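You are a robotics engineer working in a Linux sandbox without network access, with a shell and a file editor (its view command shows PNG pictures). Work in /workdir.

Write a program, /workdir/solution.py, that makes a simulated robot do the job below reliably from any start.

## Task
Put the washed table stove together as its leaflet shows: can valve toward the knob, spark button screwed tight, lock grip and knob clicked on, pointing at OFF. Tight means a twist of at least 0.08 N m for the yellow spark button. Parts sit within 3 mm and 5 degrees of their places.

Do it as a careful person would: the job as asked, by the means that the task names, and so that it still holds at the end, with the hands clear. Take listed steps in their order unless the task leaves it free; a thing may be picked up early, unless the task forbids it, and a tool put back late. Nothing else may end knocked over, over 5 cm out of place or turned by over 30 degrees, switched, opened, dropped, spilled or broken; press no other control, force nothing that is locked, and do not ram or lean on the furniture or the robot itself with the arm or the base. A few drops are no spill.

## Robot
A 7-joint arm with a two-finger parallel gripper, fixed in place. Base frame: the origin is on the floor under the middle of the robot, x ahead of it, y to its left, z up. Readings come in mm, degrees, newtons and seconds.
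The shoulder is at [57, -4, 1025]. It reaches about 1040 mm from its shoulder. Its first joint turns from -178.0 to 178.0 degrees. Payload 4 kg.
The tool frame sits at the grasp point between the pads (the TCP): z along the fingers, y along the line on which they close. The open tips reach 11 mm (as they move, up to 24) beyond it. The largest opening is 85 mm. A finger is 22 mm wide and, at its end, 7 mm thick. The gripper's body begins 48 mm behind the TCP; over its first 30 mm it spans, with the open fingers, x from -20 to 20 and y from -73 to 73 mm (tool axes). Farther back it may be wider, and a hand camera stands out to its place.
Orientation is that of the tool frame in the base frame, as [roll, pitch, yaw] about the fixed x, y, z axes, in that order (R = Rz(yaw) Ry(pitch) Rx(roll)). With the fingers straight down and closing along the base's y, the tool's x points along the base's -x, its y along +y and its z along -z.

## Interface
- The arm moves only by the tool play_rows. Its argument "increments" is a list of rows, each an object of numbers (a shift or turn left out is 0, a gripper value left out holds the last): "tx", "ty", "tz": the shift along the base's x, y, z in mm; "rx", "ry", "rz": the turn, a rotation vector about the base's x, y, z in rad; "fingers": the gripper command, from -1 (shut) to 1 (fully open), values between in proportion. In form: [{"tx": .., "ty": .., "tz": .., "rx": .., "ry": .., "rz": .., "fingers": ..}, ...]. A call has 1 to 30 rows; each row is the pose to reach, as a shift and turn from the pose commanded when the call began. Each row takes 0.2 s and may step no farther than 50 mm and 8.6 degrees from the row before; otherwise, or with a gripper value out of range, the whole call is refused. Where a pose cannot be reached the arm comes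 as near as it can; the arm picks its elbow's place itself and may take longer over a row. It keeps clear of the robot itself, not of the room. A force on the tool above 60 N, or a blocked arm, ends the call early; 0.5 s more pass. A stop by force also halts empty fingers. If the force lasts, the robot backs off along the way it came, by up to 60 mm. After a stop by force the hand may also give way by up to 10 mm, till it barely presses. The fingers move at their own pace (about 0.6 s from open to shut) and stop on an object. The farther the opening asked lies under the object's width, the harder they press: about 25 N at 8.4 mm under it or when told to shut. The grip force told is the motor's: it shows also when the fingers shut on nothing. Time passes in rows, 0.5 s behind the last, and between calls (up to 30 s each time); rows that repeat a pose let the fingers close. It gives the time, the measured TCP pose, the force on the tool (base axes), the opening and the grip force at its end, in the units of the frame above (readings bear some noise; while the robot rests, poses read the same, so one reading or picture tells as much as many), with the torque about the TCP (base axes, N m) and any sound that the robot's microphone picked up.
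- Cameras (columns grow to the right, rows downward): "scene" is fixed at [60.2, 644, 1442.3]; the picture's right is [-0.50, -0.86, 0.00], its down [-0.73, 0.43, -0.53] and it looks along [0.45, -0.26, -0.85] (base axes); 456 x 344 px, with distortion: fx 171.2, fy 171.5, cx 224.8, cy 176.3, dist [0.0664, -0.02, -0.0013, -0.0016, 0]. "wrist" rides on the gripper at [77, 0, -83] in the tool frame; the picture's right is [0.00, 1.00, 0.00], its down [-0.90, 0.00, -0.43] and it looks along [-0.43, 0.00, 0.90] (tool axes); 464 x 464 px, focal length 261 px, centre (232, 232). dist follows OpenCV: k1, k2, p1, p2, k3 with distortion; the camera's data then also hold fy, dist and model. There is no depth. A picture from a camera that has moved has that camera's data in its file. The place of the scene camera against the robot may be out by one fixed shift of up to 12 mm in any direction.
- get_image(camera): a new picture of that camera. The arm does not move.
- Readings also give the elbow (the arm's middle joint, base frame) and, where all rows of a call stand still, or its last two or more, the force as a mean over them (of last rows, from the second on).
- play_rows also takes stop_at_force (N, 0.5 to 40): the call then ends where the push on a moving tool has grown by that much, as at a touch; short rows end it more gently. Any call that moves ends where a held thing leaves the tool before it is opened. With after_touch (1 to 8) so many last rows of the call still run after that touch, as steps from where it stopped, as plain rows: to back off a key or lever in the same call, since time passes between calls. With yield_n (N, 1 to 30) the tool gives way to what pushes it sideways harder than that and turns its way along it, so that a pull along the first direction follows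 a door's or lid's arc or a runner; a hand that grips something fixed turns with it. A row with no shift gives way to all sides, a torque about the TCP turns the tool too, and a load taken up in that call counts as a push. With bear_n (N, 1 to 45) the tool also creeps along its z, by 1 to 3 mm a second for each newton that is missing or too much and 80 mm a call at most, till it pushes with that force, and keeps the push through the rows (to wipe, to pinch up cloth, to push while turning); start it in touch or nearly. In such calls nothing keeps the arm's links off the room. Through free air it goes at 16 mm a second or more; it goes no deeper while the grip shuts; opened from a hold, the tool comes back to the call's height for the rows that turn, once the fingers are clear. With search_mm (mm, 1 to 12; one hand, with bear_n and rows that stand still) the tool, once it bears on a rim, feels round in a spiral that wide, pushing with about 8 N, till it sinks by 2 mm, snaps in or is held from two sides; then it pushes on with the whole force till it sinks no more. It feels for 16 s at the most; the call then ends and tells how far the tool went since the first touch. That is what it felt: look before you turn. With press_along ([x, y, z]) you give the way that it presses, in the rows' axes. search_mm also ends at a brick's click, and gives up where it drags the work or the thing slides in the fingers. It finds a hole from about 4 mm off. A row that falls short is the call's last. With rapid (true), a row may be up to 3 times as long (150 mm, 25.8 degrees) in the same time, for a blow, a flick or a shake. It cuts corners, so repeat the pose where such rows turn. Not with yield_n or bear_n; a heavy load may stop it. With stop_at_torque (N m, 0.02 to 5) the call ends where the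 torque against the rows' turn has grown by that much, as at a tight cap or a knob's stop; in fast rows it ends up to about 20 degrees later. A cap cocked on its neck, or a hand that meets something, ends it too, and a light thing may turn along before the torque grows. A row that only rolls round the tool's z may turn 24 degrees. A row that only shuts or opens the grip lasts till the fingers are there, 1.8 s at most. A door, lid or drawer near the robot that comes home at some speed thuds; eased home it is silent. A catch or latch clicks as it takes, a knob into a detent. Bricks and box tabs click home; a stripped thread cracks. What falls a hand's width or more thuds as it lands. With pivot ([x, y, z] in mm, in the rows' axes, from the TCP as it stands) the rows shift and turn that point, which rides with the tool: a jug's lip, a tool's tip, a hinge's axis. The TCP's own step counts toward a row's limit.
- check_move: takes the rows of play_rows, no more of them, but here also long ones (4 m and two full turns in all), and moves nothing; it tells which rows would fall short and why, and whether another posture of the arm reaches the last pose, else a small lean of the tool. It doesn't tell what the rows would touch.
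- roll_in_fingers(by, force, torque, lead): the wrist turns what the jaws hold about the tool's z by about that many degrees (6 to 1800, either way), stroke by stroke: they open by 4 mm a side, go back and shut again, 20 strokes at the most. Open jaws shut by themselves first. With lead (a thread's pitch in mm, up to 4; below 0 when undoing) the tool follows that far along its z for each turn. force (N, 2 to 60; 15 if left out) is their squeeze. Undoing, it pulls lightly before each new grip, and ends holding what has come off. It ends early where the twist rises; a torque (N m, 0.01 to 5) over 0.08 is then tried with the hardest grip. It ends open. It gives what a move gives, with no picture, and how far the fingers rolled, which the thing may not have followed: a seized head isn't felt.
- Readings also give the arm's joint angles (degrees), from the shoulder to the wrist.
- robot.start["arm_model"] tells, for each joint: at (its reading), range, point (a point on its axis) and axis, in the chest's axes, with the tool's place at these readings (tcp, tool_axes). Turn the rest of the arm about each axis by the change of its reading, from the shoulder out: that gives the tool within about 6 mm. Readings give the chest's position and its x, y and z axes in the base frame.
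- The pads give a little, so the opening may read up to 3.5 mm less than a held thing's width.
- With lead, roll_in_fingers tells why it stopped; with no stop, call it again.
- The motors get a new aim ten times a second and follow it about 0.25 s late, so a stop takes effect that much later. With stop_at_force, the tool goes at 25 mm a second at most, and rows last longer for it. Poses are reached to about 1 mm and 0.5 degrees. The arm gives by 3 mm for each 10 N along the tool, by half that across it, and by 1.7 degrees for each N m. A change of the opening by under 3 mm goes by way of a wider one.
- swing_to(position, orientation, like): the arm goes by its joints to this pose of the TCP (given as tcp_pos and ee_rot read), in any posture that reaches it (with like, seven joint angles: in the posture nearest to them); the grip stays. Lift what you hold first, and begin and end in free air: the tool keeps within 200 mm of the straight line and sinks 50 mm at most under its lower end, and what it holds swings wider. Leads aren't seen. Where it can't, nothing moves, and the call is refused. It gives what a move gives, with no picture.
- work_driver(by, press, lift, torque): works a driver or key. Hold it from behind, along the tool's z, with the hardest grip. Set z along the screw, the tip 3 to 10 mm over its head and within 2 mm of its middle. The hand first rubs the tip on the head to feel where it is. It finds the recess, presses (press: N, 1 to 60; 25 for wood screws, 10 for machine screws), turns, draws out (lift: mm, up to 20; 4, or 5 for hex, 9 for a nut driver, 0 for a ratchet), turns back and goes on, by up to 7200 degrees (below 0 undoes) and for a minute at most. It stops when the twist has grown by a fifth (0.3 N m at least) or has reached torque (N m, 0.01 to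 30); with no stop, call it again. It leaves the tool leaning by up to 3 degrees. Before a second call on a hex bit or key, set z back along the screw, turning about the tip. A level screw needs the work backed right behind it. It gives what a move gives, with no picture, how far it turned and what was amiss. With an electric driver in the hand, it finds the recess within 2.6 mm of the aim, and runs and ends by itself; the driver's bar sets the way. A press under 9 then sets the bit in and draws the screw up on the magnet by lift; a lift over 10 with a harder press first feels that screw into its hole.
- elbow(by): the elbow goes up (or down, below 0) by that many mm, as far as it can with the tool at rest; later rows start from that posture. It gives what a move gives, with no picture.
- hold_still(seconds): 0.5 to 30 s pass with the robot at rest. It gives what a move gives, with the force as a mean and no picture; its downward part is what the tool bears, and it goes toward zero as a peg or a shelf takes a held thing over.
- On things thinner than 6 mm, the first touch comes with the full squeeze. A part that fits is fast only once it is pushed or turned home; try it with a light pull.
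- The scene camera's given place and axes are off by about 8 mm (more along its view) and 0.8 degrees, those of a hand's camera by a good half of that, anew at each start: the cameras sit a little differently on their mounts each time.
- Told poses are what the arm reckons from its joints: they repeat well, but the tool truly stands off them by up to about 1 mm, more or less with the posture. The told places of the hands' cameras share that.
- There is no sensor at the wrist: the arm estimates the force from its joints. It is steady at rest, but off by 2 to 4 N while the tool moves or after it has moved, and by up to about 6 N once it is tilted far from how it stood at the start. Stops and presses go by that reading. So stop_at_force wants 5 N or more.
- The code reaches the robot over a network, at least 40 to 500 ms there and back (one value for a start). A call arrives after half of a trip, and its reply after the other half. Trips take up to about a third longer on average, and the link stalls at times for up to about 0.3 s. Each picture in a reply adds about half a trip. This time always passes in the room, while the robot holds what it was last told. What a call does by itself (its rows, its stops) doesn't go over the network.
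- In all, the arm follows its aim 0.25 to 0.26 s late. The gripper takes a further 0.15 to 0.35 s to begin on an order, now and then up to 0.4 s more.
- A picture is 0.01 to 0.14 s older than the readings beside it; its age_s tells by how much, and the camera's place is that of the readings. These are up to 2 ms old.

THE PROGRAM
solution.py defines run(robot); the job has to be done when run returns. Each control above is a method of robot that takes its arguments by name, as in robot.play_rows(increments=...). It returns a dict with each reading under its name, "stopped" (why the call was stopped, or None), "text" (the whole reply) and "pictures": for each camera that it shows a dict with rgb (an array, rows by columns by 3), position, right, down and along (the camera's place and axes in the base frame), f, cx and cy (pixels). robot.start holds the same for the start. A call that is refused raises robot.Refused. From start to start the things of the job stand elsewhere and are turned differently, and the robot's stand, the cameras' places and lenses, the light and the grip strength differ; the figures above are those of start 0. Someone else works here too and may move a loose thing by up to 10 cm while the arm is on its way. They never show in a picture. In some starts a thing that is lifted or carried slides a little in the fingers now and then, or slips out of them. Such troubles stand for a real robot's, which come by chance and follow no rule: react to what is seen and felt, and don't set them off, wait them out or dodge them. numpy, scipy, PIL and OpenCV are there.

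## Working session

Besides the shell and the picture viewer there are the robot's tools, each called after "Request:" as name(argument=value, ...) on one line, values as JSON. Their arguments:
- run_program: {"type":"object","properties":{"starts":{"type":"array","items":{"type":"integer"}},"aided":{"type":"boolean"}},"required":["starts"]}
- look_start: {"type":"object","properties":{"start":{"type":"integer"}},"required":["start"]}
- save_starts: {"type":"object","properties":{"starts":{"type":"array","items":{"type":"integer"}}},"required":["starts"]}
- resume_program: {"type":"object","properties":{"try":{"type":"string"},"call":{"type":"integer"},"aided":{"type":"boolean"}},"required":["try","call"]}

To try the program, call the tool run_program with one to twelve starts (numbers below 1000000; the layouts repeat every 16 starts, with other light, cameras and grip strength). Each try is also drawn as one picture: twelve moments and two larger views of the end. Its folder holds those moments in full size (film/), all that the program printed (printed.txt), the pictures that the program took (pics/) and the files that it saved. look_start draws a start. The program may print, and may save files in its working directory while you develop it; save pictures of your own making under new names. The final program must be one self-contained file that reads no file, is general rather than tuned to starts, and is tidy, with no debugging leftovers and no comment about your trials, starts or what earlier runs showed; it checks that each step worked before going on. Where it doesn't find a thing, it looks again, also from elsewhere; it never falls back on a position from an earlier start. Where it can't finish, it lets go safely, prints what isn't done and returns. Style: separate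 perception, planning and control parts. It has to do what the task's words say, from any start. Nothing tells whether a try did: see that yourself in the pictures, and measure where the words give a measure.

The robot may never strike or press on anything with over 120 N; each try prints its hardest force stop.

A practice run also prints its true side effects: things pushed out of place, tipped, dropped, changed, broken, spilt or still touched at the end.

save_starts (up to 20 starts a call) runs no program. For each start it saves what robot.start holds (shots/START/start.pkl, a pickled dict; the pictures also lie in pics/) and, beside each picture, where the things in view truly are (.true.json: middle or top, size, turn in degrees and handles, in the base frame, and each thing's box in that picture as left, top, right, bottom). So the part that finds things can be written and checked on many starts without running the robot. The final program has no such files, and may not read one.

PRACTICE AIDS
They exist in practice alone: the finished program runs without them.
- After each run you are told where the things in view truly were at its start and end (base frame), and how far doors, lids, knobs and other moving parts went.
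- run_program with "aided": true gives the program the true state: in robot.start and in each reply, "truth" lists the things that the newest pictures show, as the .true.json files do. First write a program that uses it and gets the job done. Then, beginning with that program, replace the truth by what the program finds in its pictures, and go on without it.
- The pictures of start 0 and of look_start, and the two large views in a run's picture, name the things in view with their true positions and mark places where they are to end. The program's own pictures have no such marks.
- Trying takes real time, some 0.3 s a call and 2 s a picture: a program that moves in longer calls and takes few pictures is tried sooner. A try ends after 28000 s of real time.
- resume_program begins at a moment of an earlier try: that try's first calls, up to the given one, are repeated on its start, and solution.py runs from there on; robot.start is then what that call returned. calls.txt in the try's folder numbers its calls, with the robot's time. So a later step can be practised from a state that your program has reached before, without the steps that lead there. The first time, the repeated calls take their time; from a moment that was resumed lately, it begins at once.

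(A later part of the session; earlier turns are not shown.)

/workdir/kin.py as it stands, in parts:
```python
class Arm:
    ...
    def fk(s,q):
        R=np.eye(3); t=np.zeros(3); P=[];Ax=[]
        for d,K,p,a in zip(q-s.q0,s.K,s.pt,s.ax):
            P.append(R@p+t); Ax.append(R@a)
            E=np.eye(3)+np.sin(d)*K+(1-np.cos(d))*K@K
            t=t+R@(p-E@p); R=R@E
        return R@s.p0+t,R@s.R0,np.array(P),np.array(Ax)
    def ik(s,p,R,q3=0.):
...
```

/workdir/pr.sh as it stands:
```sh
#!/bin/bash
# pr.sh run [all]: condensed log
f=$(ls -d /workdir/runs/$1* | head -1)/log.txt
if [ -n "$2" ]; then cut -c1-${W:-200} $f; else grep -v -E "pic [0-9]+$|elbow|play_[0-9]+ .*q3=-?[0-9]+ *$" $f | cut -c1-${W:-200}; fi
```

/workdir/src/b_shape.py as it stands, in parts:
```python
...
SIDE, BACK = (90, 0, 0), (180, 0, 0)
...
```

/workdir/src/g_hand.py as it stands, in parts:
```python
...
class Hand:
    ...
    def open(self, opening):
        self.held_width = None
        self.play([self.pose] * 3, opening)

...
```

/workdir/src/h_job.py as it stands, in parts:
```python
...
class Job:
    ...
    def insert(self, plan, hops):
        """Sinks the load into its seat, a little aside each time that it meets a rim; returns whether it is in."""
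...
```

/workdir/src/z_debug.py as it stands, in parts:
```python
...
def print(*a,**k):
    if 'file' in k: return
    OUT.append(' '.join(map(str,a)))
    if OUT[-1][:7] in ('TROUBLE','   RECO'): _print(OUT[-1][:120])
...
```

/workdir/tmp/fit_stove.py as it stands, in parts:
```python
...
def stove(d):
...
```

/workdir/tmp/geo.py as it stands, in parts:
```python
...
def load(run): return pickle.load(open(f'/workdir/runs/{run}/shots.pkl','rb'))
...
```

```bash
cd /workdir; ls runs | tail -1; W=150 ./pr.sh 017_start2 | grep -E "STEP|PLAN|TROUBLE|RECOVER|FAILED|TRUTH|HOP|rests|False|  at|left the|Error|line " | head -120
```

```text
017_start2
STEP 0 calls 25
PLAN drip pan 0.21 tilt 15 width 79 drop 0 
   HOP (0, 0) False [ 0.1  0.8 -0.2  0.2 -0.1  0.2] 0.3
   rests True [ 0.3  1.1  0.   0.  -0.3  0.2] 1.1 0.4 []
STEP 1 calls 45
PLAN burner head 0.0 tilt 0 width 53.5 drop 0 
   HOP (0, 0) False [ 0.1  0.1 -0.3 -0.   0.   0.1] -0.3
   rests True [-0.2 -0.2 -0.1 -0.1  0.1  0. ] 0.3 0.1 []
STEP 2 calls 66
PLAN burner cap 0.0 tilt 0 width 51.5 drop 0 
   HOP (0, 0) False [-0.3  0.5  0.2 -0.  -0.1  0. ] 0.2
   rests True [-0.   0.2 -0.   0.   0.   0. ] 0.2 0.0 []
STEP 3 calls 87
PLAN wind ring 0.32 tilt 0 width 2.6 drop 4 
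   HOP (0, 0) False [ 0.1  0.6 -0.7  0.3 -0.1 -0.1] -0.5
   rests True [ 0.   0.6 -0.  -0.1  0.  -0. ] 0.6 0.1 []
STEP 4 calls 107
PLAN pot support 0.09 tilt 10 width 11.5 drop 0 
TROUBLE pot support: it slipped out of the fingers
   at [156.7 533.3  75.4] stove frame [-104.5 -155.1   75.4]
 #118 play_8 t=222 z=842.7 F=[-0.5  1.1  1.1] w=0.0/17.7 q3=-4 stopped in row 2: the held thing left the tool; the commande 
FAILED pot support stopped in row 2: the held thing left the tool; the commanded pose is now the measured one
TRUTH [('pot support', [218.0, 360.0, 764.0], 0, -126.0), ('pot support', [155.0, 533.0, 764.0], 0, 165.0), ('pot support', [288.0, 364.0, 764.0], 0, 
STEP 5 calls 118
PLAN pot support 0.29 tilt 10 width 11.5 drop 0 
   HOP (0, 0) False [-0.   0.5  0.5  0.   0.1 -0.1] 0.6
   rests True [-0.1  0.1  0.  -0.  -0.   0.6] 0.1 0.6 []
STEP 6 calls 138
PLAN pot support 0.05 tilt 5 width 11.5 drop 0 
   HOP (0, 0) False [-0.3  0.5  0.6  0.2  0.1  0.1] 0.7
   rests True [ 0.6  0.2  0.  -0.   0.1 -0.5] 0.6 0.5 []
STEP 7 calls 160
PLAN pot support 0.02 tilt 5 width 11.5 drop 0 
   HOP (0, 0) True [-0.5  0.   4.  -0.   0.4 -0.2] 4.2
   HOP (1.2, 0) True [ 1.3  0.   4.   0.3  0.2 -0.1] 4.1
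   HOP (-1.2, 0) True [ 0.2 -0.2  3.8 -0.2  0.  -0.2] 3.8
   HOP (0, 1.1) True [-0.7 -1.1 16.2  0.5  0.1  0.4] 16.3
   HOP (0, -1.1) True [ 0.3  1.8  4.1  0.4  0.2 -0.1] 4.2
   HOP (0, 0) True [ 2.2  0.1  6.4 -0.1 -1.9  0.3] 7.4
   HOP (1.2, 0) True [-0.8 -0.  15.4 -0.1  1.  -0.1] 15.9
   HOP (-1.2, 0) True [-1.   0.4 15.7 -0.2 -0.2 -0.2] 15.9
   HOP (0, 1.1) True [-0.4 -0.8 15.5  0.2  0.1  0.2] 15.5
   HOP (0, -1.1) True [ 0.   0.6 15.6 -0.1  0.2  0.1] 15.7
   HOP (2.4, 0) True [ 2.6  0.   4.6  0.3 -0.1  0.2] 4.7
   HOP (-2.4, 0) True [-2.6 -0.5 15.7 -0.   0.2  0.1] 15.8
   HOP (1.2, 1.1) True [ 1.3 -0.8 15.6  0.1 -0.1 -0.3] 15.7
   HOP (-1.2, -1.1) True [-1.6  0.8 15.6 -0.   0.2 -0.2] 15.8
   HOP (1.2, -1.1) True [ 1.9  0.9 15.5 -0.4  0.  -0.3] 15.5
   HOP (-1.2, 1.1) True [-0.8 -1.2 15.7 -0.4 -0.  -0.3] 15.7
   HOP (0, 2.2) True [-0.1 -2.5 16.6  0.   0.   0.1] 16.6
   HOP (0, -2.2) True [-0.   2.4 16.6  0.  -0.   0.1] 16.6
TROUBLE pot support: it does not go in
 #243 play_18 t=423 z=865.0 F=[-0.4  0.3  2.3] w=0.0/17.3 q3=23 stopped in row 18: the held thing left the tool; the command 
FAILED pot support it slipped out of the fingers
TRUTH [('pot support', [384.0, 603.0, 826.0], 0, -3.0), ('pot support', [131.0, 502.0, 746.0], 90, 161.0), ('pot support', [321.0, 674.0, 826.0], 0, 8
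STEP 8 calls 243
PLAN can cradle 0.66 tilt 5 width 76 drop 8 
   HOP (0, 0) False [ 0.1 -0.3 -0.4 -0.2 -0.1  0.1] -0.1
   rests True [-0.7 -0.5 -0.1 -0.   0.1  0.2] 0.8 0.3 []
STEP 9 calls 265
PLAN gas can 1.0 tilt 70 width 65 drop 10 
TROUBLE gas can: the fingers did not get hold of it
   refit pot support False [0.1, 0.02] [0. 0. 0. 0. 0. 0.] err [ 17.8 -75.3  -0.3] tilt 0
   RECOVER pot support True [309.8 329.2 763.7]
   RECOVER pot support False [156.7 533.3 815.1]
PLAN gas can 1.48 tilt 70 width 65 drop 10 
   refit stove case False [0.38, 1.0] [0. 0. 0. 0. 0. 0.] err [ 5.5 -4.3  2.6] tilt 0
   HOP (0, 0) False [-1.2 -1.   2.  -0.3  0.1 -0. ] 0.9
   rests True [ 0.5  1.6 -0.1  0.3 -0.1 -0. ] 1.4 0.3 []
STEP 10 calls 315
PLAN can cover 0.14 tilt 15 width 12 drop 0 
   HOP (0, 0) True [-3.  -2.2  6.3  0.6  2.3 -1. ] 9.0
   HOP (1.2, 0) True [ 0.2 -0.8  4.   4.  -0.3  0.3] 9.2
   HOP (-1.2, 0) True [ 0.8  0.1  9.2 -0.1 -0.5  0.3] 9.7
   HOP (0, 1.1) True [-1.7 -0.2  9.2 -0.2  0.1 -0. ] 9.4
   HOP (0, -1.1) True [ 1.2 -0.4  9.   0.1  0.  -0.1] 9.1
   HOP (0, 0) False [-0.2 -0.6 -1.2 -0.5 -0.1 -0. ] -0.6
   rests True [-0.2 -0.3 -0.2 -0.2 -0.  -0.1] 0.3 0.3 []
STEP 11 calls 363
PLAN battery 0.03 tilt 5 width 14 drop 0 
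   HOP (0, 0) False [-0.7 -0.2  0.5  0.1  0.3  0.1] 0.6
   rests True [-0.6  0.  -0.  -0.  -0.1  0. ] 0.6 0.1 []
STEP 12 calls 384
PLAN spark button 0.09 tilt 0 width 27.6 drop 0 
   HOP (0, 0) True [-0.3  1.1 10.7 -0.  -2.9  0.2] 11.4
   HOP (1.2, 0) True [-0.4  0.8 10.8 -0.1 -4.1  0.2] 11.8
   HOP (-1.2, 0) True [ 1.  -0.1 10.4 -0.1  0.1 -0.1] 10.5
   HOP (0, 1.1) True [ 0.2  1.3 11.1  0.2 -0.3 -0.1] 11.1
   HOP (0, -1.1) True [-0.1 -1.2 11.3 -0.3 -0.5 -0. ] 11.5
   HOP (0, 0) True [-0.5  0.4  7.4  0.4 -0.2  0.5] 7.5
   rests True [ 0.2 -0.1  0.1 -0.1  0.  -0. ] 0.2 0.1 []
STEP 13 calls 441
PLAN lock grip 0.02 tilt 5 width 19.6 drop 0 
   HOP (0, 0) True [ 0.3 -0.  12.5  0.1 -4.  -0.2] 13.1
   HOP (1.2, 0) True [-1.1 -0.  12.3 -0.   0.1  0.2] 12.3
   HOP (-1.2, 0) True [ 1.6 -0.8 -0.6 -0.3 -0.  -0.2] -0.6
   rests True [ 0.5  0.3  0.  -0.  -0.  -0. ] 0.6 0.0 ['snap']
STEP 14 calls 469
PLAN gas knob 0.06 tilt 5 width 34 drop 0 
   HOP (0, 0) True [ 0.3 -0.1 11.2 -0.1 -0.3 -0.2] 11.3
   HOP (1.2, 0) True [-1.3 -0.4 12.3 -0.2  0.4 -0.2] 12.5
   HOP (-1.2, 0) True [ 1.2  0.4 -1.   0.1 -0.5 -0.1] -0.9
   rests True [0.4 0.2 0.  0.  0.  0.1] 0.5 0.1 ['snap']
```

```bash
cd /workdir; awk '/^STEP 4/,/^STEP 5/' runs/017_start2/log.txt | cut -c1-170; awk '/^STEP 7/,/^STEP 8/' runs/017_start2/log.txt | cut -c1-170 | head -60;  awk '/^STEP 7/,/^STEP 8/' runs/017_start2/log.txt | cut -c1-170 | tail -9
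```

```text
STEP 4 calls 107
PLAN pot support 0.09 tilt 10 width 11.5 drop 0 
 #108 play_20 t=208 z=896.9 F=[ 1.2 -0.2  1.2] w=29.1/0.1 q3=-30  
 #109 swing t=210 z=897.1 F=[ 1.6 -0.6 -0.8] w=29.1/0.1 q3=-3  
 #110 pic 41
   refit pot support True [0.74, 1.0] [-0.2  0.2  0.   0.   0.   0.3] err [ 1.5  0.4 -0.3] tilt 0
 #111 play_4 t=212 z=824.9 F=[2.1 0.7 3.1] w=29.1/0.0 q3=-4  
 #112 pic 42
   refit pot support True [0.71, 1.0] [-0.1 -0.8  0.   0.   0.   0.1] err [ 1.8  1.2 -0.3] tilt 0
 #113 play_2 t=214 z=818.8 F=[2.3 1.1 3.1] w=29.1/0.1 q3=-4  
 #114 play_7 t=216 z=792.2 F=[-0.7  0.6  2.1] w=29.1/0.0 q3=-4  
 #115 play_3 t=218 z=792.0 F=[-0.9  0.7  1.9] w=12.0/24.2 q3=-4  
 #116 pic 43
   refit pot support True [0.8, 1.0] [-0.  -0.   0.   0.   0.  -0.1] err [ 0.8  0.2 -0.3] tilt 0
   held off [-0.6  0.1  0.1  0.1  0.1  0.1]
 #117 play_7 t=221 z=843.4 F=[ 0.2  0.6 -1. ] w=0.0/17.9 q3=-4  
TROUBLE pot support: it slipped out of the fingers
   at [156.7 533.3  75.4] stove frame [-104.5 -155.1   75.4]
 #118 play_8 t=222 z=842.7 F=[-0.5  1.1  1.1] w=0.0/17.7 q3=-4 stopped in row 2: the held thing left the tool; the commande 
FAILED pot support stopped in row 2: the held thing left the tool; the commanded pose is now the measured one
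TRUTH [('pot support', [218.0, 360.0, 764.0], 0, -126.0), ('pot support', [155.0, 533.0, 764.0], 0, 165.0), ('pot support', [288.0, 364.0, 764.0], 0, -160.0), ('pot suppo
STEP 5 calls 118
STEP 7 calls 160
PLAN pot support 0.02 tilt 5 width 11.5 drop 0 
 #161 play_23 t=297 z=895.8 F=[1.5 0.8 0.9] w=29.1/0.1 q3=26  
 #162 swing t=299 z=896.1 F=[2.2 0.5 1.1] w=29.1/0.0 q3=-1  
 #163 pic 58
   refit pot support True [0.78, 1.0] [ 0.   0.7  0.   0.   0.  -0.8] err [ 1.1 -0.  -0.3] tilt 0
 #164 play_4 t=301 z=823.7 F=[-0.7 -0.3  1. ] w=29.1/0.0 q3=-1  
 #165 pic 59
   refit pot support True [0.78, 1.0] [ 0.1 -0.6  0.   0.   0.   0.6] err [ 1.7 -0.3 -0.3] tilt 0
 #166 play_2 t=302 z=818.4 F=[-0.3  0.7  0.9] w=29.1/0.0 q3=-1  
 #167 play_7 t=305 z=792.3 F=[-0.1  0.2  1.5] w=29.1/0.1 q3=-1  
 #168 play_3 t=307 z=792.4 F=[-0.2  0.5  1.7] w=12.0/23.9 q3=-1  
 #169 pic 60
   refit pot support True [0.65, 1.0] [ 0.1 -0.1 -0.   0.  -0.  -0.1] err [ 0.8  0.7 -0.3] tilt 0
   held off [-0.4  0.3  0.3  0.3 -0.4  0.3]
 #170 play_8 t=310 z=863.5 F=[ 0.2  1.5 -1.9] w=12.0/23.7 q3=-2  
 #171 play_18 t=314 z=898.6 F=[ 0.4 -0.2  1.9] w=12.0/23.3 q3=-28  
 #172 swing t=316 z=899.0 F=[-0.1  0.1  0.4] w=12.0/24.1 q3=-2  
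 #173 pic 61
   slid [ 0.1  0.  -2.4  0.  -1.5 -0. ] 0.76 0.76
   shown [510]
   refit stove case True [0.89, 1.0] [0. 0. 0. 0. 0. 0.] err [1.  0.6 2.6] tilt 0
   refit stove case True [0.89, 1.0] [-0.2 -0.1  0.   0.   0.   0.1] err [0.8 0.7 2.6] tilt 0
   refit drip pan True [0.85, 1.0] [ 0.   0.1 -0.  -0.  -0.  -0.1] err [ 1.3 -0.  -0.4] tilt 0
 #174 play_2 t=318 z=874.0 F=[-0.4  1.3  0.7] w=12.0/24.3 q3=-3  
 #175 pic 62
   slid [-0.  0. -0.  0. -0.  0.] 0.68 0.7
   shown [510, 430]
   refit stove case True [0.85, 1.0] [0. 0. 0. 0. 0. 0.] err [1.  0.6 2.6] tilt 0
   refit stove case True [0.88, 1.0] [-0.2 -0.   0.   0.   0.   0.1] err [0.8 0.8 2.6] tilt 0
   refit drip pan True [0.88, 1.0] [ 0.   0.1 -0.  -0.  -0.  -0.1] err [ 1.4  0.1 -0.4] tilt 0
 #176 play_2 t=320 z=868.2 F=[-0.1  1.2  1.8] w=12.0/23.6 q3=-3  
 #177 play_13 t=323 z=855.1 F=[-0.2  1.2  2.6] w=12.0/23.9 q3=-3 stopped in row 13: the force on the tool changed by as much  
 #178 pic 63
   slid [ 0.  0.  0.  0. -0.  0.] 0.52 0.53
   HOP (0, 0) True [-0.5  0.   4.  -0.   0.4 -0.2] 4.2
 #179 play_5 t=326 z=866.7 F=[-0.9  0.6  0.6] w=12.0/23.8 q3=-4  
 #180 play_12 t=329 z=855.2 F=[-0.3  1.8  2.8] w=12.0/23.8 q3=-4 stopped in row 12: the force on the tool changed by as much  
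 #181 pic 64
   slid [ 0.  0.  0. -0. -0.  0.] 0.54 0.54
   HOP (1.2, 0) True [ 1.3  0.   4.   0.3  0.2 -0.1] 4.1
 #182 play_5 t=331 z=867.2 F=[-1.8  0.9  1.7] w=12.0/24.1 q3=-4  
 #183 play_12 t=334 z=855.0 F=[0.1 1.7 3.4] w=12.0/23.8 q3=-4 stopped in row 12: the force on the tool changed by as much  
 #184 pic 65
   slid [-0. -0. -0.  0.  0. -0.] 0.55 0.54
   HOP (-1.2, 0) True [ 0.2 -0.2  3.8 -0.2  0.  -0.2] 3.8
 #185 play_5 t=336 z=867.0 F=[0.5 1.5 2.4] w=12.0/23.3 q3=-4  
 #186 play_12 t=338 z=867.4 F=[0.1 0.  3.3] w=12.0/23.8 q3=-4 stopped in row 5: the force on the tool changed by as much a 
 #187 pic 66
   slid [ 0. -0.  0.  0. -0. -0.] 0.61 0.65
   HOP (0, 1.1) True [-0.7 -1.1 16.2  0.5  0.1  0.4] 16.3
 #188 play_4 t=340 z=867.0 F=[1.  2.  1.6] w=12.0/23.8 q3=-4  
 #189 play_12 t=344 z=855.3 F=[1.2 0.5 2.8] w=12.0/23.7 q3=-4 stopped in row 12: the force on the tool changed by as much  
 #190 pic 67
   slid [ 0. -0.  0.  0. -0. -0.] 0.55 0.57
   HOP (0, -1.1) True [ 0.3  1.8  4.1  0.4  0.2 -0.1] 4.2
 #191 play_6 t=346 z=892.5 F=[-0.5  0.5  1. ] w=12.0/23.7 q3=-5  
 #192 pic 68
 #193 play_13 t=350 z=1002.6 F=[-1.8  0.9 -0.1] w=12.0/23.5 q3=-7  
 #194 pic 69
 #241 pic 86
   slid [ 0. -0.  0.  0.  0. -0.] 0.71 0.71
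   HOP (0, -2.2) True [-0.   2.4 16.6  0.  -0.   0.1] 16.6
TROUBLE pot support: it does not go in
 #242 play_6 t=418 z=898.2 F=[-1.3  0.6 -0.6] w=12.0/24.0 q3=-7  
 #243 play_18 t=423 z=865.0 F=[-0.4  0.3  2.3] w=0.0/17.3 q3=23 stopped in row 18: the held thing left the tool; the command 
FAILED pot support it slipped out of the fingers
TRUTH [('pot support', [384.0, 603.0, 826.0], 0, -3.0), ('pot support', [131.0, 502.0, 746.0], 90, 161.0), ('pot support', [321.0, 674.0, 826.0], 0, 87.0), ('pot support'
STEP 8 calls 243
```

```bash
cd /workdir; awk '/^STEP 9/,/^STEP 10/' runs/017_start2/log.txt | cut -c1-150 | grep -v -E "play_[0-9]+ .*w=85.*q3=-?[0-9]+ *$"; awk '/^STEP 10/,/^STEP 11/' runs/017_start2/log.txt | cut -c1-150 | grep -E "refit|shown|HOP"
```

```text
STEP 9 calls 265
PLAN gas can 1.0 tilt 70 width 65 drop 10 
 #268 pic 94
   refit gas can True [0.77, 1.0] [ 0.3 -0.7  0.   0.   0.   0. ] err [ 1.1 -1.1 -0.6] tilt 0
 #270 pic 95
   refit gas can True [0.77, 1.0] [-0.6  0.7  0.   0.   0.   0. ] err [ 1.2 -0.1 -0.6] tilt 0
 #272 play_20 t=488 z=841.4 F=[-1.2 -1.9  3.4] w=85.2/0.1 q3=-11 stopped in row 15: the force on the tool changed by as much  
TROUBLE gas can: the fingers did not get hold of it
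 #276 pic 96
 #278 pic 97
 #280 swing t=505 z=938.6 F=[0.5 3.8 1.6] w=85.2/0.1 q3=-2  
 #281 pic 98
   refit stove case True [0.77, 1.0] [-0.2  0.   0.   0.   0.  -0. ] err [0.5 0.7 2.6] tilt 0
   refit gas knob True [0.8, 1.0] [-0.1 -0.2  0.   0.   0.   0.3] err [ 0.9 -0.5 -0.1] tilt 0
   refit pot support False [0.1, 0.02] [0. 0. 0. 0. 0. 0.] err [ 17.8 -75.3  -0.3] tilt 0
   refit gas can True [0.83, 1.0] [ 0.5 -0.1  0.   0.   0.   0. ] err [ 1.5 -0.6 -0.6] tilt 0
   RECOVER pot support True [309.8 329.2 763.7]
   RECOVER pot support False [156.7 533.3 815.1]
PLAN gas can 1.48 tilt 70 width 65 drop 10 
 #283 swing t=520 z=898.3 F=[-1.9 -0.6  1.3] w=85.2/0.1 q3=2  
 #284 pic 99
   refit gas can True [0.76, 0.44] [-0.1 -0.3  0.   0.   0.   0. ] err [ 1.2 -0.8 -0.6] tilt 0
 #286 pic 100
   refit gas can True [0.78, 0.52] [-0.1  0.   0.   0.   0.   0. ] err [ 1.1 -0.7 -0.6] tilt 0
 #289 play_3 t=530 z=814.2 F=[-4.  -1.4  5.5] w=64.8/23.5 q3=3  
 #290 pic 101
   refit gas can True [0.82, 0.41] [ 0.3  0.3  0.   0.1  0.1 -0. ] err [ 0.6 -0.9 -0.6] tilt 0
   held off [-0.7  0.   0.4 -0.1 -0.3  0.4]
 #291 play_6 t=532 z=841.0 F=[-3.3  0.1 -2.4] w=64.8/23.7 q3=2  
 #292 play_30 t=539 z=875.6 F=[-1.1 -0.6 -0.8] w=64.8/23.2 q3=-51  
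 #293 play_16 t=543 z=884.2 F=[-0.8  0.3 -2.4] w=64.8/23.8 q3=-71  
 #294 swing t=548 z=883.9 F=[-0.8  0.4 -1.3] w=63.6/21.9 q3=-3  
 #295 pic 102
   slid [-0.1 -0.  -0.  -0.   0.1 -0. ] 0.41 0.43
   shown [209]
   refit stove case False [0.38, 1.0] [0. 0. 0. 0. 0. 0.] err [ 5.5 -4.3  2.6] tilt 0
 #296 play_4 t=550 z=899.7 F=[-0.6 -0.2 -2. ] w=63.6/21.4 q3=-4  
 #297 pic 103
 #298 play_10 t=553 z=1008.6 F=[-0.2  1.3 -1.5] w=63.6/21.0 q3=-2  
 #299 pic 104
   slid [-0.  -0.  -0.   0.   0.1  0. ] 0.43 0.41
 #300 play_6 t=556 z=1010.5 F=[-0.2  2.8 -1.4] w=63.6/21.9 q3=-4  
 #301 pic 105
   slid [-0. -0. -0.  0.  0.  0.] 0.45 0.49
 #302 play_8 t=558 z=1009.3 F=[ 0.3  1.7 -0.6] w=63.6/21.0 q3=-4  
 #303 pic 106
   slid [-0.  -0.  -0.  -0.   0.1 -0. ] 0.44 0.49
   refit stove case True [0.75, 1.0] [-6.3 -0.1  0.   0.   0.  -0.1] err [1.2 0.3 2.6] tilt 0
 #304 play_13 t=562 z=883.5 F=[-0.9  1.2 -0.6] w=63.6/21.4 q3=-3  
 #305 pic 107
   slid [-0.1 -0.  -0.1 -0.   0.2 -0. ] 0.41 0.41
   shown [205]
   refit stove case True [0.84, 1.0] [0. 0. 0. 0. 0. 0.] err [1.2 0.3 2.6] tilt 0
   refit stove case True [0.84, 1.0] [ 0.1 -0.2  0.   0.   0.  -0. ] err [1.2 0.  2.6] tilt 0
 #306 play_2 t=564 z=858.2 F=[ 0.1  0.6 -3.1] w=63.6/21.3 q3=-3  
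 #307 pic 108
   slid [-0.1  0.  -0.1 -0.   0.1 -0. ] 0.44 0.47
   shown [205, 203]
   refit stove case True [0.85, 1.0] [0. 0. 0. 0. 0. 0.] err [1.2 0.3 2.6] tilt 0
   refit stove case True [0.86, 1.0] [ 0.1 -0.2  0.   0.   0.  -0. ] err [1.1 0.  2.6] tilt 0
 #308 play_2 t=566 z=851.8 F=[-0.2  1.4 -3.1] w=63.6/21.6 q3=-3  
 #309 play_30 t=572 z=808.9 F=[-2.8  1.4  3.4] w=63.6/21.0 q3=-2  
 #310 play_2 t=574 z=805.5 F=[-4.4 -0.1  3.9] w=63.6/21.0 q3=-2  
 #311 pic 109
   slid [-0.  -0.  -0.  -0.  -0.1 -0. ] 0.34 0.36
   HOP (0, 0) False [-1.2 -1.   2.  -0.3  0.1 -0. ] 0.9
 #312 play_3 t=576 z=805.6 F=[1.2 2.6 3.2] w=69.2/0.0 q3=-2  
 #313 play_8 t=578 z=883.3 F=[-2.  -0.2 -0.3] w=70.0/0.1 q3=-6  
 #314 play_3 t=580 z=883.3 F=[-2.3 -0.2  0.1] w=84.8/0.1 q3=-6  
 #315 pic 110
   refit stove case True [0.87, 1.0] [ 0.  -0.1  0.   0.   0.   0. ] err [ 1.1 -0.   2.6] tilt 0
   refit gas can True [0.81, 1.0] [ 0.5  1.6 -0.1  0.3 -0.1 -0. ] err [ 1.2 -0.   0.7] tilt 90
   rests True [ 0.5  1.6 -0.1  0.3 -0.1 -0. ] 1.4 0.3 []
STEP 10 calls 315
   refit can cover True [0.78, 1.0] [-1.   0.3  0.   0.   0.   0.1] err [ 0.9 -0.7  0.2] tilt 0
   refit can cover True [0.74, 1.0] [-0.3 -0.2  0.   0.   0.   0.3] err [ 1.2 -0.9  0.2] tilt 0
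   refit can cover True [0.76, 1.0] [-0.1  0.  -0.   0.   0.   0.1] err [1.2 0.  0.2] tilt 0
   shown [46]
   refit stove case True [0.61, 1.0] [0. 0. 0. 0. 0. 0.] err [ 1.1 -0.   2.6] tilt 0
   refit stove case True [0.61, 1.0] [-0.  0.  0.  0.  0. -0.] err [ 1.1 -0.   2.6] tilt 0
   shown [46, 27]
   refit stove case True [0.71, 1.0] [-0.   0.1  0.   0.   0.  -0. ] err [1.1 0.  2.6] tilt 0
   HOP (0, 0) True [-3.  -2.2  6.3  0.6  2.3 -1. ] 9.0
   HOP (1.2, 0) True [ 0.2 -0.8  4.   4.  -0.3  0.3] 9.2
   HOP (-1.2, 0) True [ 0.8  0.1  9.2 -0.1 -0.5  0.3] 9.7
   HOP (0, 1.1) True [-1.7 -0.2  9.2 -0.2  0.1 -0. ] 9.4
   HOP (0, -1.1) True [ 1.2 -0.4  9.   0.1  0.  -0.1] 9.1
   refit stove case True [0.85, 1.0] [-0.1 -0.3  0.   0.   0.   0.1] err [ 0.8 -0.1  2.6] tilt 0
   shown [52]
   refit stove case True [0.62, 1.0] [0. 0. 0. 0. 0. 0.] err [ 0.8 -0.1  2.6] tilt 0
   refit stove case True [0.53, 1.0] [ 0.   0.1  0.   0.   0.  -0. ] err [ 0.9 -0.1  2.6] tilt 0
   shown [52, 36]
   refit stove case True [0.61, 1.0] [0. 0. 0. 0. 0. 0.] err [ 0.8 -0.1  2.6] tilt 0
   refit stove case True [0.62, 1.0] [ 0.   0.1  0.   0.   0.  -0. ] err [ 0.9 -0.   2.6] tilt 0
   HOP (0, 0) False [-0.2 -0.6 -1.2 -0.5 -0.1 -0. ] -0.6
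   refit stove case True [0.7, 1.0] [0.2 0.2 0.  0.  0.  0. ] err [ 1.2 -0.   2.6] tilt 0
   refit can cover True [0.79, 1.0] [-0.2 -0.3 -0.2 -0.2 -0.  -0.1] err [1.6 0.1 0. ] tilt 0
```

```bash
cd /workdir; grep TRUTH runs/017_start2/log.txt | cut -c1-260; grep -E "PLAN|slid .* (0\.[0-9]+) \1$" runs/017_start2/log.txt | awk '/PLAN/ || !/\[ *-?0\.[0-2]? +-?0\.[0-2]? +-?0\.[0-2]? /' | cut -c1-100; cat kin.py | head -40; python - <<'E'
import pickle,numpy as np
S=pickle.load(open('/workdir/runs/017_start2/shots.pkl','rb'))
last=None
for i,s in enumerate(S):
    t=sorted((tuple(x['centre']),x['tilt']) for x in s['truth'] or [] if 'support' in x['name'])
    if 40<i<100 and t!=last: print(i,s['tag'],s['tcp_pos'],t)
    last=t
E
```

```text
TRUTH [('pot support', [218.0, 360.0, 764.0], 0, -126.0), ('pot support', [155.0, 533.0, 764.0], 0, 165.0), ('pot support', [288.0, 364.0, 764.0], 0, -160.0), ('pot support', [325.0, 254.0, 764.0], 0, 53.0)]
TRUTH [('pot support', [384.0, 603.0, 826.0], 0, -3.0), ('pot support', [131.0, 502.0, 746.0], 90, 161.0), ('pot support', [321.0, 674.0, 826.0], 0, 87.0), ('pot support', [253.0, 607.0, 839.0], 2, 177.0)]
PLAN drip pan 0.21 tilt 15 width 79 drop 0 
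PLAN burner head 0.0 tilt 0 width 53.5 drop 0 
PLAN burner cap 0.0 tilt 0 width 51.5 drop 0 
   slid [-0.4  0.2 -0.4 -0.1  0.   0. ] 0.72 0.72
   slid [ 0.5  0.1  0.2 -0.   0.2 -0. ] 0.68 0.68
PLAN wind ring 0.32 tilt 0 width 2.6 drop 4 
PLAN pot support 0.09 tilt 10 width 11.5 drop 0 
PLAN pot support 0.29 tilt 10 width 11.5 drop 0 
   slid [-0.   0.5  0.5  0.  -0.8  0.3] 0.63 0.63
PLAN pot support 0.05 tilt 5 width 11.5 drop 0 
PLAN pot support 0.02 tilt 5 width 11.5 drop 0 
   slid [ 0.1  0.  -2.4  0.  -1.5 -0. ] 0.76 0.76
   slid [ 1.3 -0.1 -1.1 -0.1 -0.8 -0.1] 0.69 0.69
   slid [ 1.2  0.1  0.9 -0.1  2.   0.1] 0.73 0.73
   slid [ 0.4 -0.2  0.8  0.1  2.1 -0.2] 0.64 0.64
   slid [-0.5 -0.1  1.3  0.1 -0.7 -0.1] 0.68 0.68
PLAN can cradle 0.66 tilt 5 width 76 drop 8 
PLAN gas can 1.0 tilt 70 width 65 drop 10 
PLAN gas can 1.48 tilt 70 width 65 drop 10 
PLAN can cover 0.14 tilt 15 width 12 drop 0 
   slid [-2.7 -0.6  6.4  0.8  3.7 -0.2] 0.54 0.54
   slid [-0.4  0.6  4.6 -0.8  0.7 -0. ] 0.78 0.78
   slid [ 2.8  1.3 -1.4 -2.2 -0.4  0.6] 0.51 0.51
   slid [ 1.8 -0.3  2.1  0.6 -4.  -0.3] 0.75 0.75
   slid [-0.5 -0.4  0.1  0.8 -0.3 -0.1] 0.74 0.74
   slid [-0.8  0.  -0.1  0.   0.3 -0.1] 0.74 0.74
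   slid [-3.7 -0.2 -1.2  0.4  0.2 -0.1] 0.81 0.81
   slid [-0.2  0.3  0.7 -0.5 -0.1 -0. ] 0.8 0.8
PLAN battery 0.03 tilt 5 width 14 drop 0 
   slid [ 0.2 -0.  -1.   0.2 -2.7 -0. ] 0.69 0.69
PLAN spark button 0.09 tilt 0 width 27.6 drop 0 
   slid [ 0.2  0.6 -0.9 -0.  -1.7  0. ] 0.76 0.76
   slid [ 0.2  0.3 -0.8  0.1 -2.8  0. ] 0.82 0.82
   slid [ 0.3  0.  -0.5  0.2 -4.3  0. ] 0.83 0.83
PLAN lock grip 0.02 tilt 5 width 19.6 drop 0 
   slid [ 0.1  0.3  0.9  0.  -2.  -0. ] 0.42 0.42
   slid [-0.2  0.3 -0.8  0.  -3.8 -0. ] 0.52 0.52
PLAN gas knob 0.06 tilt 5 width 34 drop 0 
   slid [ 0.4  0.4  0.3 -0.  -1.  -0. ] 0.65 0.65
class Arm:
    def __init__(s,start):
        m=start['arm_model']; A=np.array(start['chest axes'],float).T; o=np.array(start['chest position'],float)
        s.q0=np.radians(m['at']); s.lim=np.radians(m['range'])
        s.pt=np.array(m['point'])@A.T+o; s.ax=np.array(m['axis'])@A.T; s.ax/=np.linalg.norm(s.ax,axis=1)[:,None]
        s.p0=A@m['tcp']+o; s.R0=A@np.array(m['tool_axes']).T
        s.K=[np.cross(np.eye(3),a) for a in s.ax]
    def fk(s,q):
        R=np.eye(3); t=np.zeros(3); P=[];Ax=[]
        for d,K,p,a in zip(q-s.q0,s.K,s.pt,s.ax):
            P.append(R@p+t); Ax.append(R@a)
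            E=np.eye(3)+np.sin(d)*K+(1-np.cos(d))*K@K
            t=t+R@(p-E@p); R=R@E
        return R@s.p0+t,R@s.R0,np.array(P),np.array(Ax)
    def ik(s,p,R,q3=0.):
        w=p-R[:,2]*310-s.pt[1]; az=np.degrees(np.arctan2(w[1],w[0]))
        best=None
        for q7 in (0,120,-120):
            q=np.radians([az,25,q3,90,0,60,q7]); free=[0,1,3,4,5,6]
            for it in range(40):
                pp,RR,P,Ax=s.fk(q)
                e=np.r_[p-pp,300*Rot.from_matrix(R@RR.T).as_rotvec()]
                if np.linalg.norm(e)<.3: break
                J=np.vstack([np.cross(Ax,pp-P).T,300*Ax.T])[:,free]
                d=J.T@np.linalg.solve(J@J.T+100*np.eye(6),e); q[free]+=d/max(1,abs(d).max()/.5)
            q=(q+np.pi)%(2*np.pi)-np.pi
            if abs(q[4])>np.pi/2 and abs(q[5])<1.2 or False: q[4]-=np.pi*np.sign(q[4]); q[5]*=-1; q[6]-=np.pi*np.sign(q[6])
            if np.linalg.norm(e)<.3 and (q>s.lim[:,0]+.05).all() and (q<s.lim[:,1]-.05).all(): return np.degrees(q)
        return None
43 #116 pot support [148.7, 535.0, 792.0] [((155.0, 533.0, 764.0), 0), ((218.0, 360.0, 764.0), 0), ((288.0, 364.0, 764.0), 0), ((325.0, 254.0, 764.0), 0)]
44 #120 pot support [282.8, 362.8, 910.0] [((131.0, 502.0, 746.0), 90), ((218.0, 360.0, 764.0), 0), ((288.0, 364.0, 764.0), 0), ((325.0, 254.0, 764.0), 0)]
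46 #126 pot support [282.0, 362.6, 792.2] [((131.0, 502.0, 746.0), 90), ((218.0, 360.0, 764.0), 0), ((288.0, 365.0, 764.0), 0), ((325.0, 254.0, 764.0), 0)]
47 #129 pot support [321.3, 681.8, 894.8] [((131.0, 502.0, 746.0), 90), ((218.0, 360.0, 764.0), 0), ((321.0, 674.0, 866.0), 0), ((325.0, 254.0, 764.0), 0)]
48 #131 pot support [321.3, 680.3, 878.4] [((131.0, 502.0, 746.0), 90), ((218.0, 360.0, 764.0), 0), ((321.0, 673.0, 850.0), 1), ((325.0, 254.0, 764.0), 0)]
49 #134 pot support [320.7, 680.9, 854.4] [((131.0, 502.0, 746.0), 90), ((218.0, 360.0, 764.0), 0), ((320.0, 674.0, 826.0), 1), ((325.0, 254.0, 764.0), 0)]
50 #138 pot support [320.9, 681.2, 911.1] [((131.0, 502.0, 746.0), 90), ((218.0, 360.0, 764.0), 0), ((320.0, 674.0, 826.0), 0), ((325.0, 254.0, 764.0), 0)]
54 #151 pot support [392.7, 603.1, 894.6] [((131.0, 502.0, 746.0), 90), ((320.0, 674.0, 826.0), 0), ((325.0, 254.0, 764.0), 0), ((384.0, 603.0, 866.0), 0)]
55 #153 pot support [393.2, 603.2, 877.9] [((131.0, 502.0, 746.0), 90), ((320.0, 674.0, 826.0), 0), ((325.0, 254.0, 764.0), 0), ((384.0, 603.0, 849.0), 0)]
56 #156 pot support [392.3, 603.4, 854.2] [((131.0, 502.0, 746.0), 90), ((320.0, 674.0, 826.0), 0), ((325.0, 254.0, 764.0), 0), ((384.0, 604.0, 826.0), 0)]
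57 #160 pot support [392.4, 603.6, 906.8] [((131.0, 502.0, 746.0), 90), ((320.0, 674.0, 826.0), 0), ((325.0, 254.0, 764.0), 0), ((384.0, 603.0, 826.0), 0)]
60 #169 pot support [334.6, 264.8, 792.4] [((131.0, 502.0, 746.0), 90), ((320.0, 674.0, 826.0), 0), ((326.0, 253.0, 764.0), 0), ((384.0, 603.0, 826.0), 0)]
61 #173 pot support [236.4, 610.5, 899.0] [((131.0, 502.0, 746.0), 90), ((250.0, 610.0, 870.0), 1), ((320.0, 674.0, 826.0), 0), ((384.0, 603.0, 826.0), 0)]
62 #175 pot support [237.4, 611.2, 874.0] [((131.0, 502.0, 746.0), 90), ((250.0, 610.0, 845.0), 1), ((320.0, 674.0, 826.0), 0), ((384.0, 603.0, 826.0), 0)]
63 #178 pot support [237.7, 611.2, 855.1] [((131.0, 502.0, 746.0), 90), ((250.0, 610.0, 826.0), 1), ((320.0, 674.0, 826.0), 0), ((384.0, 603.0, 826.0), 0)]
64 #181 pot support [236.1, 611.5, 855.2] [((131.0, 502.0, 746.0), 90), ((249.0, 610.0, 826.0), 1), ((320.0, 674.0, 826.0), 0), ((383.0, 603.0, 826.0), 0)]
65 #184 pot support [237.4, 611.3, 855.0] [((131.0, 502.0, 746.0), 90), ((250.0, 610.0, 826.0), 1), ((320.0, 674.0, 826.0), 0), ((383.0, 603.0, 826.0), 0)]
66 #187 pot support [238.2, 612.7, 867.4] [((131.0, 502.0, 746.0), 90), ((251.0, 611.0, 838.0), 1), ((320.0, 674.0, 826.0), 0), ((383.0, 603.0, 826.0), 0)]
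67 #190 pot support [237.1, 609.8, 855.3] [((131.0, 502.0, 746.0), 90), ((250.0, 609.0, 826.0), 1), ((319.0, 674.0, 826.0), 0), ((383.0, 603.0, 826.0), 0)]
68 #192 pot support [238.1, 609.9, 892.5] [((131.0, 502.0, 746.0), 90), ((251.0, 609.0, 863.0), 1), ((319.0, 674.0, 826.0), 0), ((383.0, 603.0, 826.0), 0)]
69 #194 pot support [308.3, 399.6, 1002.6] [((131.0, 502.0, 746.0), 90), ((319.0, 674.0, 826.0), 0), ((321.0, 399.0, 973.0), 2), ((383.0, 603.0, 826.0), 0)]
70 #196 pot support [237.4, 610.4, 1002.5] [((131.0, 502.0, 746.0), 90), ((250.0, 609.0, 973.0), 1), ((319.0, 674.0, 826.0), 0), ((383.0, 603.0, 826.0), 0)]
71 #198 pot support [378.2, 469.4, 1002.4] [((131.0, 502.0, 746.0), 90), ((319.0, 674.0, 826.0), 0), ((383.0, 603.0, 826.0), 0), ((391.0, 469.0, 973.0), 1)]
72 #200 pot support [239.4, 611.5, 895.0] [((131.0, 502.0, 746.0), 90), ((251.0, 611.0, 862.0), 5), ((319.0, 674.0, 826.0), 0), ((383.0, 603.0, 826.0), 0)]
73 #202 pot support [238.9, 610.6, 874.8] [((131.0, 502.0, 746.0), 90), ((250.0, 610.0, 842.0), 5), ((319.0, 674.0, 826.0), 0), ((383.0, 603.0, 826.0), 0)]
74 #205 pot support [238.5, 610.5, 858.6] [((131.0, 502.0, 746.0), 90), ((252.0, 610.0, 826.0), 3), ((321.0, 673.0, 826.0), 0), ((385.0, 603.0, 826.0), 0)]
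75 #208 pot support [238.5, 610.8, 868.4] [((131.0, 502.0, 746.0), 90), ((253.0, 610.0, 838.0), 3), ((321.0, 673.0, 826.0), 0), ((385.0, 603.0, 826.0), 0)]
76 #211 pot support [239.7, 610.2, 868.9] [((131.0, 502.0, 746.0), 90), ((254.0, 609.0, 838.0), 2), ((321.0, 673.0, 826.0), 0), ((385.0, 603.0, 826.0), 0)]
77 #214 pot support [238.8, 611.8, 868.5] [((131.0, 502.0, 746.0), 90), ((253.0, 610.0, 838.0), 2), ((321.0, 673.0, 826.0), 0), ((385.0, 603.0, 826.0), 0)]
78 #217 pot support [238.2, 610.1, 868.6] [((131.0, 502.0, 746.0), 90), ((253.0, 609.0, 838.0), 2), ((321.0, 673.0, 826.0), 0), ((385.0, 603.0, 826.0), 0)]
79 #220 pot support [236.0, 611.1, 857.6] [((131.0, 502.0, 746.0), 90), ((250.0, 610.0, 827.0), 2), ((321.0, 673.0, 826.0), 0), ((385.0, 603.0, 826.0), 0)]
80 #223 pot support [240.9, 611.2, 868.7] [((131.0, 502.0, 746.0), 90), ((255.0, 610.0, 838.0), 2), ((321.0, 673.0, 826.0), 0), ((385.0, 603.0, 826.0), 0)]
81 #226 pot support [237.3, 611.8, 868.7] [((131.0, 502.0, 746.0), 90), ((251.0, 611.0, 838.0), 2), ((321.0, 674.0, 826.0), 0), ((385.0, 603.0, 826.0), 0)]
82 #229 pot support [239.8, 610.0, 868.6] [((131.0, 502.0, 746.0), 90), ((254.0, 609.0, 838.0), 2), ((321.0, 673.0, 826.0), 0), ((385.0, 603.0, 826.0), 0)]
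83 #232 pot support [236.5, 609.7, 868.5] [((131.0, 502.0, 746.0), 90), ((251.0, 609.0, 838.0), 2), ((320.0, 673.0, 826.0), 0), ((384.0, 603.0, 826.0), 0)]
84 #235 pot support [239.3, 611.7, 868.7] [((131.0, 502.0, 746.0), 90), ((254.0, 611.0, 838.0), 2), ((321.0, 674.0, 826.0), 0), ((384.0, 603.0, 826.0), 0)]
85 #238 pot support [238.6, 613.3, 869.6] [((131.0, 502.0, 746.0), 90), ((253.0, 612.0, 839.0), 2), ((321.0, 674.0, 826.0), 0), ((384.0, 603.0, 826.0), 0)]
86 #241 pot support [238.3, 608.4, 869.6] [((131.0, 502.0, 746.0), 90), ((253.0, 607.0, 839.0), 2), ((321.0, 674.0, 826.0), 0), ((384.0, 603.0, 826.0), 0)]
87 #246 can cradle [526.5, 392.0, 835.8] [((131.0, 502.0, 746.0), 90), ((309.0, 329.0, 764.0), 0), ((321.0, 674.0, 826.0), 0), ((384.0, 603.0, 826.0), 0)]
```

```bash
cd /workdir
cat > tmp/t12.py <<'E'
import sys,pickle; sys.path.insert(0,'/workdir')
import numpy as np
from scipy.spatial.transform import Rotation as Rot
import kin; kin.np=np; kin.Rot=Rot
A=kin.Arm(pickle.load(open('/workdir/shots/2/start.pkl','rb')))
S=pickle.load(open('/workdir/runs/017_start2/shots.pkl','rb'))
for i in (16,41,61,99,102,112):
    s=S[i]; p=np.array(s['tcp_pos']); R=Rot.from_euler('xyz',s['ee_rot'],degrees=True).as_matrix(); out=[]
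    for a,b in ((20,0),(30,0),(45,0),(70,0),(70,45),(-30,0),(-45,0),(-70,0),(-70,-45)):
        q0,q1=A.ik(p,R,a),A.ik(p,R,b)
        if q0 is None or q1 is None: out.append('--'); continue
        D=np.array([A.fk(np.radians(q0*(1-k)+q1*k))[0]-p for k in np.linspace(0,1,11)]); out.append(f'{a}>{b}: {np.linalg.norm(D,axis=1).max():.0f}/{D[:,2].min():.0f}')
    print(i,np.round(s['joint angles']),*out,sep='  ')
E
OMP_NUM_THREADS=1 python tmp/t12.py; grep -h swing runs/017_start2/log.txt | wc -l
```

```text
16  [ 58.  49. -17.  72.  16.  46.  -6.]  20>0: 6/-5  30>0: 13/-10  45>0: 30/-23  70>0: 76/-54  70>45: 11/-7  -30>0: 13/-10  -45>0: 31/-23  -70>0: 78/-52  -70>-45: 11/-7
41  [ 73.  39.  -3.  80. -10.  62.  94.]  20>0: 4/-3  30>0: 9/-7  45>0: 20/-16  70>0: 52/-38  70>45: 8/-5  -30>0: 9/-7  -45>0: 22/-16  -70>0: 59/-39  -70>-45: 9/-5
61  [75. 51. -2. 54.  7. 74. 99.]  20>0: 4/-3  30>0: 9/-7  45>0: 20/-16  70>0: 49/-36  70>45: 7/-4  -30>0: 9/-7  -45>0: 19/-15  -70>0: 46/-32  -70>-45: 6/-4
99  [  68.   62.    2.   72.   46.  100. -145.]  20>0: 3/-2  30>0: 7/-5  45>0: 18/-12  70>0: 48/-26  70>45: 8/-3  --  --  --  --
102  [ 55.  38.  -3.  86.  12.  37. 156.]  --  --  45>0: 30/-23  70>0: 81/-57  70>45: 13/-9  -30>0: 13/-10  -45>0: 31/-24  -70>0: 80/-58  -70>-45: 12/-8
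112  [ 33.  64.   0.  42.   5.  60. -22.]  20>0: 5/-4  30>0: 10/-8  45>0: 23/-18  70>0: 55/-40  70>45: 7/-4  -30>0: 10/-8  -45>0: 22/-17  -70>0: 51/-35  -70>-45: 6/-3
19
```

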